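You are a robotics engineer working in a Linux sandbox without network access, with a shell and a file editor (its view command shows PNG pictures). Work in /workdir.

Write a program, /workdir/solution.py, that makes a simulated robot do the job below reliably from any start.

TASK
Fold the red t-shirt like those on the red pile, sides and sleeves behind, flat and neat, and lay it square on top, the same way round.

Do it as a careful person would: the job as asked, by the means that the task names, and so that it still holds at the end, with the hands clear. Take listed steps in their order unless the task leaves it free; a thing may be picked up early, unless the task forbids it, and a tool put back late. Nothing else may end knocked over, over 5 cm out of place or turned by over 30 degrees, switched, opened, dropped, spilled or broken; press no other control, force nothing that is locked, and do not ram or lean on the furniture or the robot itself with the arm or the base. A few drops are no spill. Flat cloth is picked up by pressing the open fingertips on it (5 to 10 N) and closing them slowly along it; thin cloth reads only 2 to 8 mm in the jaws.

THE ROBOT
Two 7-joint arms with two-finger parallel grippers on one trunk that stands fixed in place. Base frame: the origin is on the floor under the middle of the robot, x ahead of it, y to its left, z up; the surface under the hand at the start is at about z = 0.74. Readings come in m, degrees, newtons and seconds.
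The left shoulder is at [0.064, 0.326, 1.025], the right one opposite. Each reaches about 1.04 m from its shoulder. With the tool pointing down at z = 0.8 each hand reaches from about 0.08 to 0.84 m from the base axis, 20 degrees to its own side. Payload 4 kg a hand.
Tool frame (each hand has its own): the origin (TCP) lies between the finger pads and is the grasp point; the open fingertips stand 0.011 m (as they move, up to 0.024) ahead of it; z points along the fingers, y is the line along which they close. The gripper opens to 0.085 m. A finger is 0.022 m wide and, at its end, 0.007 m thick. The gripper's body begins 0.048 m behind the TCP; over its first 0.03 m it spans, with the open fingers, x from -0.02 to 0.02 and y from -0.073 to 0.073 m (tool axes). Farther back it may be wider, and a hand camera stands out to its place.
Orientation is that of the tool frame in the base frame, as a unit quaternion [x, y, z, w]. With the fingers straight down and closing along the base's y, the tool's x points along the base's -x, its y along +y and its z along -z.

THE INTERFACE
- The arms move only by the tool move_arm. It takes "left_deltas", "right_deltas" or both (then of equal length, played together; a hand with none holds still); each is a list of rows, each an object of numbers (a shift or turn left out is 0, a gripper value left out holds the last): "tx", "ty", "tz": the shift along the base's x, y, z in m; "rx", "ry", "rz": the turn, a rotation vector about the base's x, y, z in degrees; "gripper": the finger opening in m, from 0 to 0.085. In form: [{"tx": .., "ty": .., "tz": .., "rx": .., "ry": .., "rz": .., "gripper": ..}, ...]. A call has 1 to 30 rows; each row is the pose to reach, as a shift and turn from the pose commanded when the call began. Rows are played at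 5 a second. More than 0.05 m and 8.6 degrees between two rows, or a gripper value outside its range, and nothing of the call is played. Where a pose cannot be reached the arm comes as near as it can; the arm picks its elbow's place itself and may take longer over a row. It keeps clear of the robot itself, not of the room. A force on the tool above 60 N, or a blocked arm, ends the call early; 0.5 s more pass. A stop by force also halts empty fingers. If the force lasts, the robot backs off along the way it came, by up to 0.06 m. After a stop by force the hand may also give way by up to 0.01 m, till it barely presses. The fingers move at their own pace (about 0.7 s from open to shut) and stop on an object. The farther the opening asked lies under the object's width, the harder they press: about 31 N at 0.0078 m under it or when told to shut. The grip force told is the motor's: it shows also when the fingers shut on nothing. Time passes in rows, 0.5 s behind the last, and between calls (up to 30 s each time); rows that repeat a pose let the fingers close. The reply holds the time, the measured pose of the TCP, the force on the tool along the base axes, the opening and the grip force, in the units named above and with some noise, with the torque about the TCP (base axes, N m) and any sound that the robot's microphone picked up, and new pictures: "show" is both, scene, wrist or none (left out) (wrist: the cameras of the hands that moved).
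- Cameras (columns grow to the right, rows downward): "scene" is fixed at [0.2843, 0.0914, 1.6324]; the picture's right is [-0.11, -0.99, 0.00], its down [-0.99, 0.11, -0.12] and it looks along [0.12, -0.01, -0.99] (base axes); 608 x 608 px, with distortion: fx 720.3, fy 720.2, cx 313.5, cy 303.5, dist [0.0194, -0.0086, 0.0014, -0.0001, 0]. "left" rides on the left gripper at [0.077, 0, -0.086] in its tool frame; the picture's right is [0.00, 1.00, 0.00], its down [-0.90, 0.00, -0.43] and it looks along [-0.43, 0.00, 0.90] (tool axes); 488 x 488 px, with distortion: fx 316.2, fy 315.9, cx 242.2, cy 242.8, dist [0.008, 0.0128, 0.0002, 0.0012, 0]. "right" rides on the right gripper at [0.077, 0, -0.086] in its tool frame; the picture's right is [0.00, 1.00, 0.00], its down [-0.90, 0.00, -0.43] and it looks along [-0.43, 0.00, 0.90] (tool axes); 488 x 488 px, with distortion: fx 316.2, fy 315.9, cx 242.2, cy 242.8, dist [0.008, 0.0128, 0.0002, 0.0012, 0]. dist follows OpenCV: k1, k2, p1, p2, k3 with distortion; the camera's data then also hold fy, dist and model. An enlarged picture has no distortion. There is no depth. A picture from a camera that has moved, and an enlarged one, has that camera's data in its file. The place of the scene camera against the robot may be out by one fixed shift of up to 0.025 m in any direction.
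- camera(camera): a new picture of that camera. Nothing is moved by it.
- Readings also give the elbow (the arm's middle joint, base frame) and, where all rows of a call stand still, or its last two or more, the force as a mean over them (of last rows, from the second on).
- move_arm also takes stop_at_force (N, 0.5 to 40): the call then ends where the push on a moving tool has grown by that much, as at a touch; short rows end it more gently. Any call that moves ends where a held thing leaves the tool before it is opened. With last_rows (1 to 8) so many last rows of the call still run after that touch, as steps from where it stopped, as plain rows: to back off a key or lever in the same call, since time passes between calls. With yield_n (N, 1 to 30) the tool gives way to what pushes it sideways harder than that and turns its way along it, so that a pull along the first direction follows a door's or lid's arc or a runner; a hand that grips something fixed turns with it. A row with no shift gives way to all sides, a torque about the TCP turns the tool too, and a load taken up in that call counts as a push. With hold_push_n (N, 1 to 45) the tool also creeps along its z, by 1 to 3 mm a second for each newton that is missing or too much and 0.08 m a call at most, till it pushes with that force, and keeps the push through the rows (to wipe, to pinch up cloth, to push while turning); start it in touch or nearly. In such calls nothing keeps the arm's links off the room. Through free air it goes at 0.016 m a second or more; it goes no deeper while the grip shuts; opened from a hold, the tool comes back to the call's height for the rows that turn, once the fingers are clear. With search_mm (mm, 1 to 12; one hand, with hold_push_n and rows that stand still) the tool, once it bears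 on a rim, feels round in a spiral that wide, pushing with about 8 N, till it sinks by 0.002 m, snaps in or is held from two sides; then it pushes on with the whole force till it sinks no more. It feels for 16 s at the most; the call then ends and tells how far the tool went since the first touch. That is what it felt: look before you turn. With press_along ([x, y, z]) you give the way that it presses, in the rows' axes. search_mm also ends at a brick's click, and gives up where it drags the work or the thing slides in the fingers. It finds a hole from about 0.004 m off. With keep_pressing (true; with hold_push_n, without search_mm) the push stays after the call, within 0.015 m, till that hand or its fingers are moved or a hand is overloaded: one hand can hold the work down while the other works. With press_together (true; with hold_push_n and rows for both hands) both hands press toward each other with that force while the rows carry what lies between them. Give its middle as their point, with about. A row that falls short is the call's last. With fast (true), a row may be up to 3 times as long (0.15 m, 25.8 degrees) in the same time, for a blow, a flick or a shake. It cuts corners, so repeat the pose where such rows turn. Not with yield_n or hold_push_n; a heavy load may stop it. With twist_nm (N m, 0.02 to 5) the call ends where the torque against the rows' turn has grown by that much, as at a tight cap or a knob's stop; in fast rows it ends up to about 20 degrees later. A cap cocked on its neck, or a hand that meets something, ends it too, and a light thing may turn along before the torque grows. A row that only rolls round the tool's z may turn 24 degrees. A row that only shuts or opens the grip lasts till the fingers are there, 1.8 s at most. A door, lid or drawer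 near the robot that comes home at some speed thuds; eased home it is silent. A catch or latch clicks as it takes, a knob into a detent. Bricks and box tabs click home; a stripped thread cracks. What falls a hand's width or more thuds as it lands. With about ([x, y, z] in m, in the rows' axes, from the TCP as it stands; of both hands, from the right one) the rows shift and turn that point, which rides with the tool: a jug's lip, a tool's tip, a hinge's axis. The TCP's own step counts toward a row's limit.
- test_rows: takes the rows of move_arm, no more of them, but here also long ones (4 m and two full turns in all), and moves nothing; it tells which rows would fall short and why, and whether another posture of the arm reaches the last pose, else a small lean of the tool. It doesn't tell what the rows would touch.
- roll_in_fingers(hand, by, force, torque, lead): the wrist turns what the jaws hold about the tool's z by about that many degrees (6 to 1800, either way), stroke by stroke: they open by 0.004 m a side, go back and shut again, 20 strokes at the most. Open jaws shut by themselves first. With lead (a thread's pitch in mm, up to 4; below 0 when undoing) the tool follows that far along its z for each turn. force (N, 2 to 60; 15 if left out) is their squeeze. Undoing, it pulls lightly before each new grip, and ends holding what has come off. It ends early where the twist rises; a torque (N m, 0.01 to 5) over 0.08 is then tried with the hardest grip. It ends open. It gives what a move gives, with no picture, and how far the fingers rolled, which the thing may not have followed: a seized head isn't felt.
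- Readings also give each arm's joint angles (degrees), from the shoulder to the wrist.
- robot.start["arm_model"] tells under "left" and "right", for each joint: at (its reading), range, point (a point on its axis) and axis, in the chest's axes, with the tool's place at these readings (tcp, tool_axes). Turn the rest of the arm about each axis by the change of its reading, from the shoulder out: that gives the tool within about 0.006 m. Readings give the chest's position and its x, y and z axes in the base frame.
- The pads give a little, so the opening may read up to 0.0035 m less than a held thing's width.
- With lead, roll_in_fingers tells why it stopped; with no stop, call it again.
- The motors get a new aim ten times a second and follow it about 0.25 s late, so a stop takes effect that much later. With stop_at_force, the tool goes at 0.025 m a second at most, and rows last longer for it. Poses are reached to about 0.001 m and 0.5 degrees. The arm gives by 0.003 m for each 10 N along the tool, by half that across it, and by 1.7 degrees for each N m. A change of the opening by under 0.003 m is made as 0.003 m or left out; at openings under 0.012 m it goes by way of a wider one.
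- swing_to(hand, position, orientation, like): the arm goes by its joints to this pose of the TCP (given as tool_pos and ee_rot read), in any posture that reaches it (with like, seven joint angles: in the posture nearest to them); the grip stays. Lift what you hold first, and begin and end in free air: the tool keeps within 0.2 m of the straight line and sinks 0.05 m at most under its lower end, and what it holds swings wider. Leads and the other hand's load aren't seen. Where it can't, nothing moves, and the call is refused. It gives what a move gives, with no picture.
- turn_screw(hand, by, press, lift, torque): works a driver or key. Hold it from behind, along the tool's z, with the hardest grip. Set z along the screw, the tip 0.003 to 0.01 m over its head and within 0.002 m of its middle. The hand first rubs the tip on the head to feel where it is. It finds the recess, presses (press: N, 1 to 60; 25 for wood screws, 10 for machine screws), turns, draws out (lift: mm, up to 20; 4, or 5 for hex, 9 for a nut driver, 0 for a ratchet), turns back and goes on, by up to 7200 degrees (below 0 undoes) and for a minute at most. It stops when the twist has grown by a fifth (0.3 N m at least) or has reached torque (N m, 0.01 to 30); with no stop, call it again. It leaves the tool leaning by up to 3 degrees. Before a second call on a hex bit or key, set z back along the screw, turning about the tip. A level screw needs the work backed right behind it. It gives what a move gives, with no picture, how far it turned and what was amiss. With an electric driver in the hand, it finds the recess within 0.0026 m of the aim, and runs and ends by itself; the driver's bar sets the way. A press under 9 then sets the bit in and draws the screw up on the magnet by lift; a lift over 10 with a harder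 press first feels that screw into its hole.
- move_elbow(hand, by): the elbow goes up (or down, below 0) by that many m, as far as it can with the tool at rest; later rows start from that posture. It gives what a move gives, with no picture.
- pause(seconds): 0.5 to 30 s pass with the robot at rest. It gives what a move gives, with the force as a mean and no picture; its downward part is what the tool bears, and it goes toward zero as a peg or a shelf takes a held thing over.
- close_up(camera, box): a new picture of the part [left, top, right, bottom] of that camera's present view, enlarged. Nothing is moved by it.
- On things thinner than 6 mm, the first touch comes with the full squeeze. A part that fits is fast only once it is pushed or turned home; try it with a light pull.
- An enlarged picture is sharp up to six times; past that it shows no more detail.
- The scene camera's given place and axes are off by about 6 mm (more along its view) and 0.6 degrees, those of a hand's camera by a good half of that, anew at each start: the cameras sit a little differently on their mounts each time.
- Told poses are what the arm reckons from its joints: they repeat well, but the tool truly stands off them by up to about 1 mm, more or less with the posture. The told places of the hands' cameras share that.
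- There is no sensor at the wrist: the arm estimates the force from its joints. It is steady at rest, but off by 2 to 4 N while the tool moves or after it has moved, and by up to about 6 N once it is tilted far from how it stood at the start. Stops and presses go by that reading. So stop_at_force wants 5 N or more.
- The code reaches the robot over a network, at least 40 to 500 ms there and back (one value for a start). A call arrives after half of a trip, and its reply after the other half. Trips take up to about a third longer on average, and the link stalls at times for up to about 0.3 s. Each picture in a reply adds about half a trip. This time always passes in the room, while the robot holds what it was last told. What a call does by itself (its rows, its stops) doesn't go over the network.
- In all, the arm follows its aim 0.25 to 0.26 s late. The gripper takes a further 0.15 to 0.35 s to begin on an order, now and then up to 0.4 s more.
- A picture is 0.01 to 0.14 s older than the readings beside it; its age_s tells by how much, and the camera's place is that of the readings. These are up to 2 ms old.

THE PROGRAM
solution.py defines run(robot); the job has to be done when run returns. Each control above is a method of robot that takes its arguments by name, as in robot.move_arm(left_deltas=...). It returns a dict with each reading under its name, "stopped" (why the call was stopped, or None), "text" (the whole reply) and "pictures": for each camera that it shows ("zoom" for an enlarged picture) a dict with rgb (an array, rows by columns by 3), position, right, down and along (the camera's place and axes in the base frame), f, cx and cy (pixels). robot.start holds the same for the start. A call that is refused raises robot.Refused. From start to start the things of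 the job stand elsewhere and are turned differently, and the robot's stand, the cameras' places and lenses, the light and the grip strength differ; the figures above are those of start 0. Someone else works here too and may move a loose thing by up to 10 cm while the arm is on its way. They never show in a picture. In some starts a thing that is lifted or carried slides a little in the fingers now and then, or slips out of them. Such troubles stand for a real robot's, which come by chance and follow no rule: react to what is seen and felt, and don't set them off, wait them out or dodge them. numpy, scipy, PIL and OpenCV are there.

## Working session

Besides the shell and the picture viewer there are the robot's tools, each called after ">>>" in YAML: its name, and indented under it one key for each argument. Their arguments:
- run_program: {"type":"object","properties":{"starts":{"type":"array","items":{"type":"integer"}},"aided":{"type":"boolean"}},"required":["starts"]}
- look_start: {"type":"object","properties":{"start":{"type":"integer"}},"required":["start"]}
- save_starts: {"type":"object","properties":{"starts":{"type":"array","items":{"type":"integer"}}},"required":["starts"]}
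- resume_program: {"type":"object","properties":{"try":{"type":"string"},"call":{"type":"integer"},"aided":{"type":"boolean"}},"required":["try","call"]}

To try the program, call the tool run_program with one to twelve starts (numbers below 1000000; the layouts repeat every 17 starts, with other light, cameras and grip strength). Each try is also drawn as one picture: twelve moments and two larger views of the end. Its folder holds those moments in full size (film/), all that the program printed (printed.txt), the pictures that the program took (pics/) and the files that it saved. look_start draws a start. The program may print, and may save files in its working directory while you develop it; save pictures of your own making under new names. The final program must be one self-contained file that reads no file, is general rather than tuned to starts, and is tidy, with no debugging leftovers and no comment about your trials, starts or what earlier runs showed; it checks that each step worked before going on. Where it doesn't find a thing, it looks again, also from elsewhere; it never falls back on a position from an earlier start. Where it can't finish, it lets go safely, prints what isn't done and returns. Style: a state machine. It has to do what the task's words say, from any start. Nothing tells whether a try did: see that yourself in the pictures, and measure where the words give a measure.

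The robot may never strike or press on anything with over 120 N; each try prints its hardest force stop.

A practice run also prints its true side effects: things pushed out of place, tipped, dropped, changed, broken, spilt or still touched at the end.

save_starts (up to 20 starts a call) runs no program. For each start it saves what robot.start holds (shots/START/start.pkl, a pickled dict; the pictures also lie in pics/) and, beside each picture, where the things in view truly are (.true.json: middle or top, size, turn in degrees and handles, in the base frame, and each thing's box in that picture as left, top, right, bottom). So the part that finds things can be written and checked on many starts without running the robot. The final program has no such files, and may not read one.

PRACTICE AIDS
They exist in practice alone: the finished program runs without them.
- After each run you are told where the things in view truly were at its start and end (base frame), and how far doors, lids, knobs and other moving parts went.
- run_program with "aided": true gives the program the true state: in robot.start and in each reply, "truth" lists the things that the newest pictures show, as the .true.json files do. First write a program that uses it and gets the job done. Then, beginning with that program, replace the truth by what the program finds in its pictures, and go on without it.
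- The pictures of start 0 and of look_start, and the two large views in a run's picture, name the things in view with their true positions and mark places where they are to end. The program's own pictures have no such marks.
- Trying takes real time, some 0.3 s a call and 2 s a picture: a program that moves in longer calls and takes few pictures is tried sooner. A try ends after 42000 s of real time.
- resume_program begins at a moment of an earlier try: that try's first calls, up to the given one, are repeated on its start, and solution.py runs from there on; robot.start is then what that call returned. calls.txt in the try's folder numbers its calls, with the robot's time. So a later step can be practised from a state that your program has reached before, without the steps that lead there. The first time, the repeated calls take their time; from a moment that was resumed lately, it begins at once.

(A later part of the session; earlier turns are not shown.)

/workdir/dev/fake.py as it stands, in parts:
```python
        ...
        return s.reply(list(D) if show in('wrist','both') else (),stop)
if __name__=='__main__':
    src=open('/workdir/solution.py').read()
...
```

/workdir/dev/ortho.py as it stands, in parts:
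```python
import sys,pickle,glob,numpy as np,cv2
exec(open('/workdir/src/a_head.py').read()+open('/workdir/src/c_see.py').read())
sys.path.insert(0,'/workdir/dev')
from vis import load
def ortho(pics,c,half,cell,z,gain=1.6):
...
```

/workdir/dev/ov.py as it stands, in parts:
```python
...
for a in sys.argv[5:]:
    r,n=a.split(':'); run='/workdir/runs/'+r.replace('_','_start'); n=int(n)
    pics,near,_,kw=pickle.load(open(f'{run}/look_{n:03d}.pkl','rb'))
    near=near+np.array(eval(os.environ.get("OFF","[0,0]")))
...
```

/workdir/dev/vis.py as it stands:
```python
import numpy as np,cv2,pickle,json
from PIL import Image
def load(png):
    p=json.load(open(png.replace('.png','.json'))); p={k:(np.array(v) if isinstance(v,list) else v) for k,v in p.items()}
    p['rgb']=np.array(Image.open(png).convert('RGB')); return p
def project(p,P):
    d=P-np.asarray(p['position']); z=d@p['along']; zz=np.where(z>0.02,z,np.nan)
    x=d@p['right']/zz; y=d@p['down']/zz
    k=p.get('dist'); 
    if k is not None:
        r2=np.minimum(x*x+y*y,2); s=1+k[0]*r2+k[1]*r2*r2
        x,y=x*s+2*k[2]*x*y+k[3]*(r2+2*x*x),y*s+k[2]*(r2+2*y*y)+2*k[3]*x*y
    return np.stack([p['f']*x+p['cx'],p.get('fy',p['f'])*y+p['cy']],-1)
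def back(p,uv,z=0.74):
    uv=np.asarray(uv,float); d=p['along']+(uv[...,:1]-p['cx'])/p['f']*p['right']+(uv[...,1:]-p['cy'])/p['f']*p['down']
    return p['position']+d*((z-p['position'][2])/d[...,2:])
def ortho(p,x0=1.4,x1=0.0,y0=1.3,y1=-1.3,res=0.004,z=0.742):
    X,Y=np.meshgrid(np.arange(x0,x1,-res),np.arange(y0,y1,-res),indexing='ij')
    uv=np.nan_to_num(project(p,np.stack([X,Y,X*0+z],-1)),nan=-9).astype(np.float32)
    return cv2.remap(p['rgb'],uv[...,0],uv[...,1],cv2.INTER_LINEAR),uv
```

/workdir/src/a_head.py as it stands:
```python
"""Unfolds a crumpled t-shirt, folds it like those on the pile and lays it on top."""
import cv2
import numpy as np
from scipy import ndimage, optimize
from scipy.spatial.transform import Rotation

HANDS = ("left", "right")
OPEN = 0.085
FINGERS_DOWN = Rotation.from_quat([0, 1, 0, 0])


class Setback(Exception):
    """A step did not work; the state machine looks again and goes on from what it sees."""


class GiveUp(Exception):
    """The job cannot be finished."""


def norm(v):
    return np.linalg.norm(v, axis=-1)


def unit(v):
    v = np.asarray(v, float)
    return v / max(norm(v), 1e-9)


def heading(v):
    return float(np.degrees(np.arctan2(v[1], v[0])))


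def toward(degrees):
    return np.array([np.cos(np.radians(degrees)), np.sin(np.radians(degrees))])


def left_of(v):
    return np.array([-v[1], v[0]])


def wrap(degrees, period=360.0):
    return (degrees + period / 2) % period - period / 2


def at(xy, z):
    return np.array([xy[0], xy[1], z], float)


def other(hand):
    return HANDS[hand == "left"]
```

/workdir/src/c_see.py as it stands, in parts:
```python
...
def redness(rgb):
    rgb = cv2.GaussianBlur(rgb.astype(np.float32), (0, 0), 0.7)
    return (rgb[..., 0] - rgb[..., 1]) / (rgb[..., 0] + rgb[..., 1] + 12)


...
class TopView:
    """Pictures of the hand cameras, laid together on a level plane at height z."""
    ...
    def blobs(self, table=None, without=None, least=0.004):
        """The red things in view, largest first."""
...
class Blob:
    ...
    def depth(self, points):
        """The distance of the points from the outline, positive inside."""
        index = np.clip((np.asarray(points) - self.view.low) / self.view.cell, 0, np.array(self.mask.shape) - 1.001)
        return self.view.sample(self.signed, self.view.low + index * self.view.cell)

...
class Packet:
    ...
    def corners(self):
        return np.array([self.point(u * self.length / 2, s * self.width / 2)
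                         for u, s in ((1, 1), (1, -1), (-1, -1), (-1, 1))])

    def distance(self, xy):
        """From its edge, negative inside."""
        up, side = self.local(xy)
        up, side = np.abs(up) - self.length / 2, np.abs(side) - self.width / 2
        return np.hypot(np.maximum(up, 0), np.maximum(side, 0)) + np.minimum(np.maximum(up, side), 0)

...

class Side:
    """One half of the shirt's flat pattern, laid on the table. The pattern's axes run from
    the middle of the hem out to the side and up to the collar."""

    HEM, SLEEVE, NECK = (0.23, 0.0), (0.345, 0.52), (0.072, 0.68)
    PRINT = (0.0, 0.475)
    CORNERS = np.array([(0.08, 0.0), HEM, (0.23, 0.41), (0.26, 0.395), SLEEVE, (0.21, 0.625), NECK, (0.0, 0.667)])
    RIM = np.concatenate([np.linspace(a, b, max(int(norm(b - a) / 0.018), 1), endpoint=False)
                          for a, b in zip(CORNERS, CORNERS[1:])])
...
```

```bash
cd /workdir; python3 - <<'E'
s=open('src/c_see.py').read()
i=s.index('class Side:')
s=s[:i]+'''def along_line(*corners):
    return np.concatenate([np.linspace(a, b, max(round(norm(np.subtract(b, a)) / 0.014), 1), endpoint=False)
                           for a, b in zip(corners, corners[1:])])


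class Pattern:
    """One half of the flat shirt, laid somewhere on the table. Its places are given from the
    middle of the hem, out to the side and up to the collar."""

    HEM, ARMPIT, CUFF, SLEEVE = (0.252, 0.0), (0.25, 0.423), (0.3, 0.41), (0.376, 0.523)
    SHOULDER, NECK = (0.206, 0.628), (0.074, 0.688)
    TOP = along_line((-0.11, 0.672), (-0.074, 0.688), (-0.04, 0.675), (0.0, 0.671), (0.04, 0.675), NECK,
                     SHOULDER, (0.29, 0.576))
    ARM = along_line((0.29, 0.576), SLEEVE, CUFF, ARMPIT, (0.25, 0.3))
    FOOT = along_line((0.06, 0.0), HEM, (0.252, 0.22))
    BODY = np.array([(out, up) for out in (0.02, 0.1, 0.18) for up in np.arange(0.3, 0.62, 0.06)])

    def __init__(self, origin, angle, mirror):
        self.origin, self.angle, self.mirror = np.array(origin), angle, mirror
        self.up = toward(angle)
        self.out = mirror * left_of(self.up)

    def point(self, place):
        return self.origin + np.asarray(place) @ np.array([self.out, self.up])

    def misfit(self, blob, rim, shifts=np.zeros(2)):
        """The mean distance of this part of the pattern's edge from the outline."""
        return np.minimum(np.abs(blob.depth(self.point(rim) + shifts[..., None, :])), 0.02).mean(-1)

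    def uncovered(self, blob, places, shifts=np.zeros(2)):
        return np.clip(-blob.depth(self.point(places) + shifts[..., None, :]), 0, 0.02).mean(-1)

    def refined(self, blob, rim):
        pivot = rim.mean(0)

        def build(p):
            turned = Pattern((0, 0), self.angle + np.degrees(p[2] / 0.2), self.mirror)
            return Pattern(self.point(pivot) + p[:2] - turned.point(pivot), turned.angle, self.mirror)

        def residual(p):
            return np.append(blob.depth(build(p).point(rim)), 0.1 * p)

        return build(optimize.least_squares(residual, np.zeros(3), loss="cauchy", f_scale=0.005, max_nfev=25,
                                            jac=lambda p: optimize.approx_fprime(p, residual, 0.001)).x)


class Side:
    """One side of the shirt as it lies: `top` is the pattern fitted to collar and shoulder,
    `foot` the one fitted to the hem's corner (None if that does not lie open)."""

    def __init__(self, blob, top):
        self.top = top
        expected = top.point(Pattern.HEM)
        near = blob.outline[norm(blob.outline - expected) < 0.2]
        self.corner, self.foot = None, None
        self.doubt = (top.misfit(blob, Pattern.TOP) + 0.3 * top.misfit(blob, Pattern.ARM)
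                      + top.uncovered(blob, Pattern.BODY))
        if not len(near):
            self.doubt += 0.02
            return
        self.corner = near[np.argmax(near @ (0.5 * top.out - top.up))]
        self.doubt += 0.03 * norm(self.corner - expected)
        offsets = np.array([(out, up) for out in np.arange(-0.04, 0.07, 0.01) for up in np.arange(-0.06, 0.04, 0.01)])
        guesses = []
        for angle in top.angle + np.arange(-40, 41, 4):
            foot = Pattern((0, 0), angle, top.mirror)
            shifts = self.corner - foot.point(Pattern.HEM - offsets)
            misfit = foot.misfit(blob, Pattern.FOOT, shifts) + foot.uncovered(blob, [(0.2, 0.05), (0.1, 0.05)], shifts)
            guesses.append((misfit.min(), Pattern(shifts[misfit.argmin()], angle, top.mirror)))
        foot = min(guesses, key=lambda guess: guess[0])[1].refined(blob, Pattern.FOOT)
        if foot.misfit(blob, Pattern.FOOT) < 0.0045:
            self.foot = foot


def find_sides(blob):
    """The places where a side of the pattern fits the blob's outline, the surest first."""
    anchors = blob.outline[::max(int(0.006 / blob.view.cell), 1)]
    guesses = []
    for mirror in (1, -1):
        for angle in range(0, 360, 4):
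            top = Pattern((0, 0), angle, mirror)
            shifts = anchors - top.point(Pattern.NECK)
            misfit = (top.misfit(blob, Pattern.TOP[::2], shifts) + 0.3 * top.misfit(blob, Pattern.ARM[::2], shifts)
                      + top.uncovered(blob, Pattern.BODY[::2], shifts))
            guesses.append((misfit.min(), Pattern(shifts[misfit.argmin()], angle, mirror)))
    tops = []
    for _, top in sorted(guesses, key=lambda guess: guess[0]):
        if len(tops) < 5 and all(t.mirror != top.mirror or norm(t.point(t.NECK) - top.point(t.NECK)) > 0.04 for t in tops):
            tops.append(top)
    return sorted((Side(blob, top.refined(blob, Pattern.TOP)) for top in tops), key=lambda side: side.doubt)
'''
open('src/c_see.py','w').write(s)
E
cat > dev/fit.py <<'E'
"""usage: fit.py out.png cols cell run:look ..."""
import sys,os,time,glob
sys.path.insert(0,'/workdir/dev')
from ortho import *
def job_of(run):
    d=pickle.load(open(sorted(glob.glob(run+'/state_*'))[2],'rb'))[0]
    def dec(v):
        o=object.__new__(globals()[v[1]]); vars(o).update(v[2]); return o
    return dec(d['table']),dec(d['pile'])
def blob_of(run,n):
    pics,near,a,kw=pickle.load(open(f'{run}/look_{n:03d}.pkl','rb')); table,pile=job_of(run)
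    view=TopView(pics,0.743,near-0.6,near+0.6,0.003)
    return pics,near,view.blobs(table,pile.distance(view.xy)<0.025,least=0.0006)[0]
if __name__=='__main__':
  out,cols,cell=sys.argv[1],int(sys.argv[2]),float(sys.argv[3]); ims=[]
  for a in sys.argv[4:]:
    r,n=a.split(':'); run='/workdir/runs/'+r.replace('_','_start'); n=int(n)
    pics,near,b=blob_of(run,n); t=time.time(); sides=find_sides(b); t=time.time()-t
    im,px=ortho(pics,(b.outline.min(0)+b.outline.max(0))/2,(0.38,0.42),cell,0.743,1.35)
    print(a,f'{t:.1f}s area {b.area:.3f} print {b.print_area:.4f}',[(round(1000*s.doubt,1),round(1000*s.top.misfit(b,Pattern.TOP),1),s.foot and round(1000*s.foot.misfit(b,Pattern.FOOT),1)) for s in sides[:3]])
    for s,c in zip(sides[:2][::-1],((255,128,0),(0,255,0))):
        for q in s.top.point(np.vstack([Pattern.TOP,Pattern.ARM])): cv2.circle(im,px(q),1,c,-1)
        if s.foot:
            for q in s.foot.point(Pattern.FOOT): cv2.circle(im,px(q),1,c,-1)
        if s.corner is not None: cv2.circle(im,px(s.corner),5,c,1)
    cv2.putText(im,a,(4,14),0,.45,(0,255,255),1); ims.append(im)
  h=min(i.shape[0] for i in ims); w=min(i.shape[1] for i in ims); ims=[i[:h,:w] for i in ims]
  while len(ims)%cols: ims.append(ims[0]*0)
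  cv2.imwrite(out,np.vstack([np.hstack(ims[i:i+cols]) for i in range(0,len(ims),cols)]))
E
OMP_NUM_THREADS=1 python3 dev/fit.py /tmp/a.png 4 0.0018 007_0:29 007_11:29 007_12:29 007_14:29 007_2:30 007_3:29 007_4:30 007_13:29 007_11:38 007_11:47 007_0:6 | sed 's/np.float64//g; s/np.float32//g'
```

```text
007_0:29 0.2s area 0.239 print 0.0054 [((10.8), (4.3), None), ((14.9), (5.9), None), ((15.7), (7.3), None)]
007_11:29 0.2s area 0.198 print 0.0021 [((15.0), (4.8), (3.9)), ((16.4), (9.0), None), ((19.4), (7.4), None)]
007_12:29 0.2s area 0.243 print 0.0040 [((13.4), (6.3), None), ((16.2), (7.9), None), ((17.5), (7.4), None)]
007_14:29 0.2s area 0.245 print 0.0049 [((13.8), (6.4), None), ((17.5), (8.6), None), ((18.4), (9.5), None)]
007_2:30 0.2s area 0.240 print 0.0000 [((14.4), (6.2), None), ((16.8), (5.6), None), ((28.0), (2.8), None)]
007_3:29 0.2s area 0.215 print 0.0000 [((16.3), (6.2), (3.4)), ((27.8), (2.6), None), ((28.5), (4.5), None)]
007_4:30 0.2s area 0.226 print 0.0000 [((15.7), (4.5), (3.3)), ((17.4), (7.0), None), ((18.8), (8.7), None)]
007_13:29 0.1s area 0.136 print 0.0000 [((30.3), (6.0), None), ((30.4), (5.4), None), ((33.2), (7.9), None)]
007_11:38 0.2s area 0.216 print 0.0052 [((12.6), (5.0), None), ((14.2), (7.4), None), ((19.5), (8.6), (3.6))]
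007_11:47 0.2s area 0.180 print 0.0043 [((14.4), (6.6), (3.5)), ((14.4), (7.6), (3.5)), ((21.1), (8.4), (3.3))]
007_0:6 0.1s area 0.044 print 0.0010 [((46.1), (11.0), None), ((47.1), (9.8), None), ((47.8), (11.3), None)]
```

View /tmp/a.png

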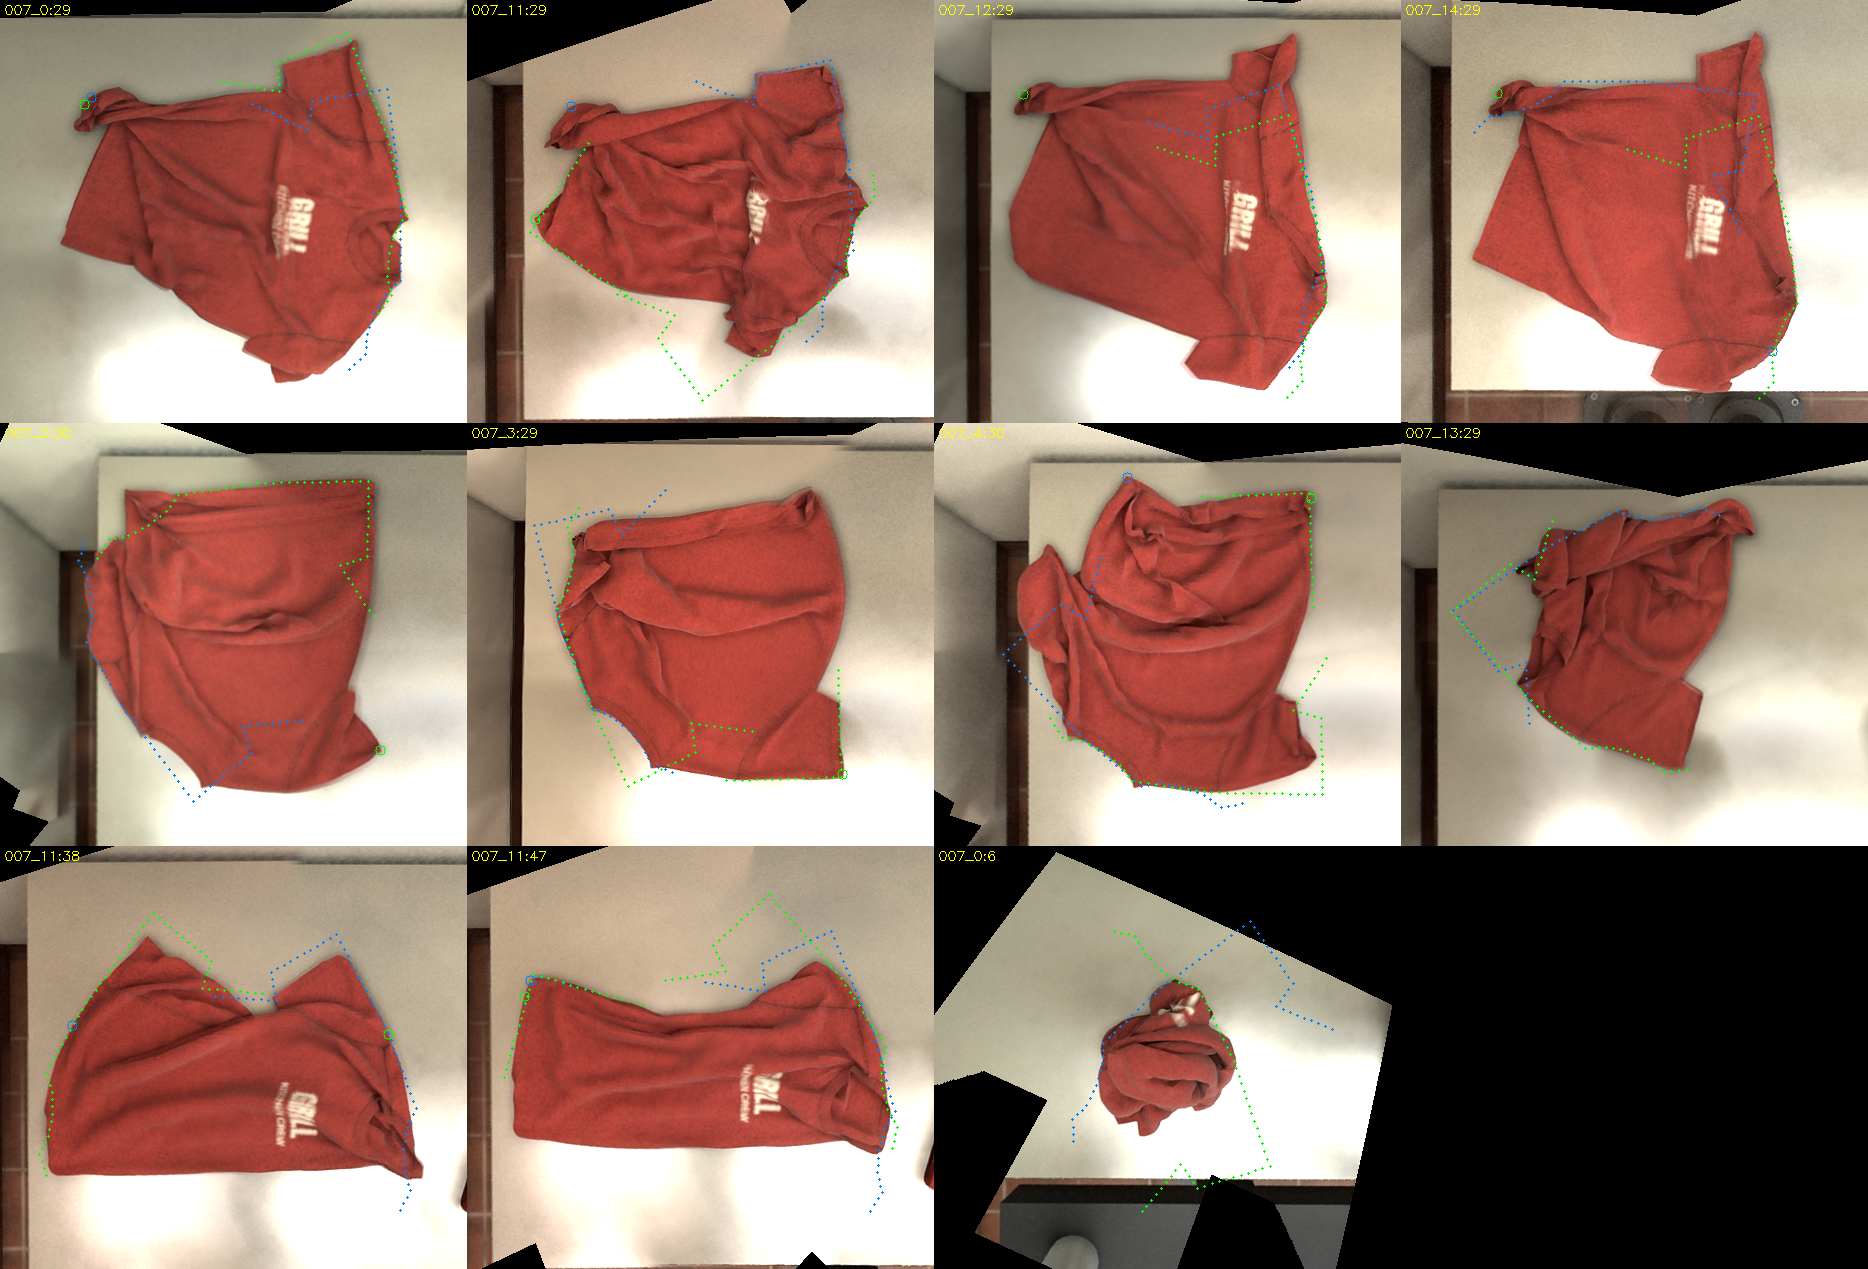

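```bash
cd /workdir; cat > /tmp/p3.py <<'E'
import sys
sys.path.insert(0,'/workdir/dev')
from fit import *
for r,n in (('0',20),('11',20),('12',20),('14',20),('2',30),('3',29),('13',29),('4',30),('0',29)):
    run=f'/workdir/runs/007_start{r}'
    pics,near,a,kw=pickle.load(open(f'{run}/look_{n:03d}.pkl','rb')); table,pile=job_of(run)
    view=TopView(pics,0.742,near-0.5,near+0.5,0.0015); b=view.blobs(table,None)[0]
    P=cv2.approxPolyDP(b.outline.astype(np.float32),0.004,True)[:,0]
    D=np.roll(P,-1,0)-P
    print(r,n,' '.join(f"[{p[0]:.2f},{p[1]:.2f}]{wrap(heading(d)-heading(e)):.0f}° {norm(d)*1000:.0f}" for p,d,e in zip(P,D,np.roll(D,1,0)) if p[0]<0.62))
E
python3 /tmp/p3.py
```

```text
0 20 [0.56,0.28]-74° 11 [0.55,0.29]-38° 38 [0.54,0.32]78° 140 [0.40,0.30]67° 16 [0.39,0.29]21° 156 [0.41,0.13]11° 145 [0.45,-0.01]-22° 27 [0.44,-0.03]152° 85 [0.49,0.04]-88° 100 [0.57,-0.02]-42° 163 [0.62,-0.17]19° 16
11 20 [0.49,0.44]85° 154 [0.52,0.29]9° 86 [0.55,0.21]34° 107
12 20 [0.52,0.25]-58° 9 [0.51,0.25]-50° 40 [0.49,0.29]80° 145 [0.35,0.26]57° 8 [0.35,0.25]30° 136 [0.37,0.12]10° 164 [0.42,-0.04]-21° 30 [0.42,-0.07]150° 93 [0.47,0.01]-90° 99 [0.55,-0.04]-29° 26 [0.56,-0.07]-15° 146 [0.60,-0.21]32° 17 [0.61,-0.22]112° 474
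14 20 [0.60,0.22]-62° 8 [0.59,0.23]-47° 42 [0.58,0.27]78° 93 [0.49,0.25]8° 56 [0.43,0.23]76° 56 [0.44,0.18]7° 139 [0.46,0.04]7° 93 [0.49,-0.05]115° 49 [0.53,-0.01]-83° 101 [0.60,-0.08]-41° 136
2 30 [0.50,-0.26]66° 20 [0.52,-0.26]28° 70 [0.57,-0.21]-40° 32 [0.60,-0.22]48° 17 [0.62,-0.20]-60° 154 [0.61,0.22]10° 84 [0.53,0.17]28° 72 [0.50,0.11]-16° 51 [0.46,0.07]-15° 33 [0.44,0.06]66° 27 [0.44,0.03]-13° 110 [0.43,-0.08]10° 44 [0.43,-0.12]14° 65 [0.45,-0.18]15° 89
3 29 [0.38,0.03]84° 129 [0.51,0.03]55° 42 [0.53,0.07]-42° 11 [0.54,0.07]-38° 110 [0.50,0.48]43° 53 [0.48,0.43]-23° 70 [0.43,0.38]-19° 36 [0.39,0.37]71° 24 [0.40,0.34]-14° 121 [0.37,0.23]11° 155 [0.37,0.07]9° 47
13 29 [0.57,0.21]22° 87 [0.53,0.13]10° 144 [0.48,-0.00]13° 30 [0.48,-0.03]51° 6 [0.48,-0.04]52° 12 [0.50,-0.04]-29° 36 [0.53,-0.05]9° 88 [0.61,-0.07]68° 35
4 30 [0.43,-0.21]40° 26 [0.45,-0.22]63° 50 [0.49,-0.19]-27° 53 [0.55,-0.19]50° 42 [0.57,-0.15]-79° 158 [0.56,0.25]21° 31 [0.53,0.23]-24° 47 [0.49,0.22]64° 28 [0.48,0.20]-16° 46 [0.45,0.16]-9° 46 [0.42,0.12]-15° 38 [0.39,0.10]67° 24 [0.40,0.08]-19° 71 [0.39,0.01]7° 72 [0.38,-0.07]16° 101 [0.41,-0.16]7° 52
0 29 [0.57,0.51]87° 67 [0.55,0.44]8° 69 [0.54,0.38]-28° 51 [0.50,0.34]21° 32 [0.49,0.31]-24° 72 [0.44,0.25]19° 85 [0.41,0.18]-43° 11 [0.40,0.17]-47° 15 [0.38,0.18]85° 55 [0.36,0.13]-43° 35 [0.32,0.12]77° 39 [0.33,0.08]22° 30 [0.34,0.05]-27° 16 [0.34,0.04]41° 62 [0.38,-0.01]10° 83 [0.45,-0.06]12° 52 [0.49,-0.09]-18° 19 [0.51,-0.10]41° 62 [0.57,-0.10]36° 28 [0.59,-0.09]-77° 38 [0.62,-0.12]68° 23
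```

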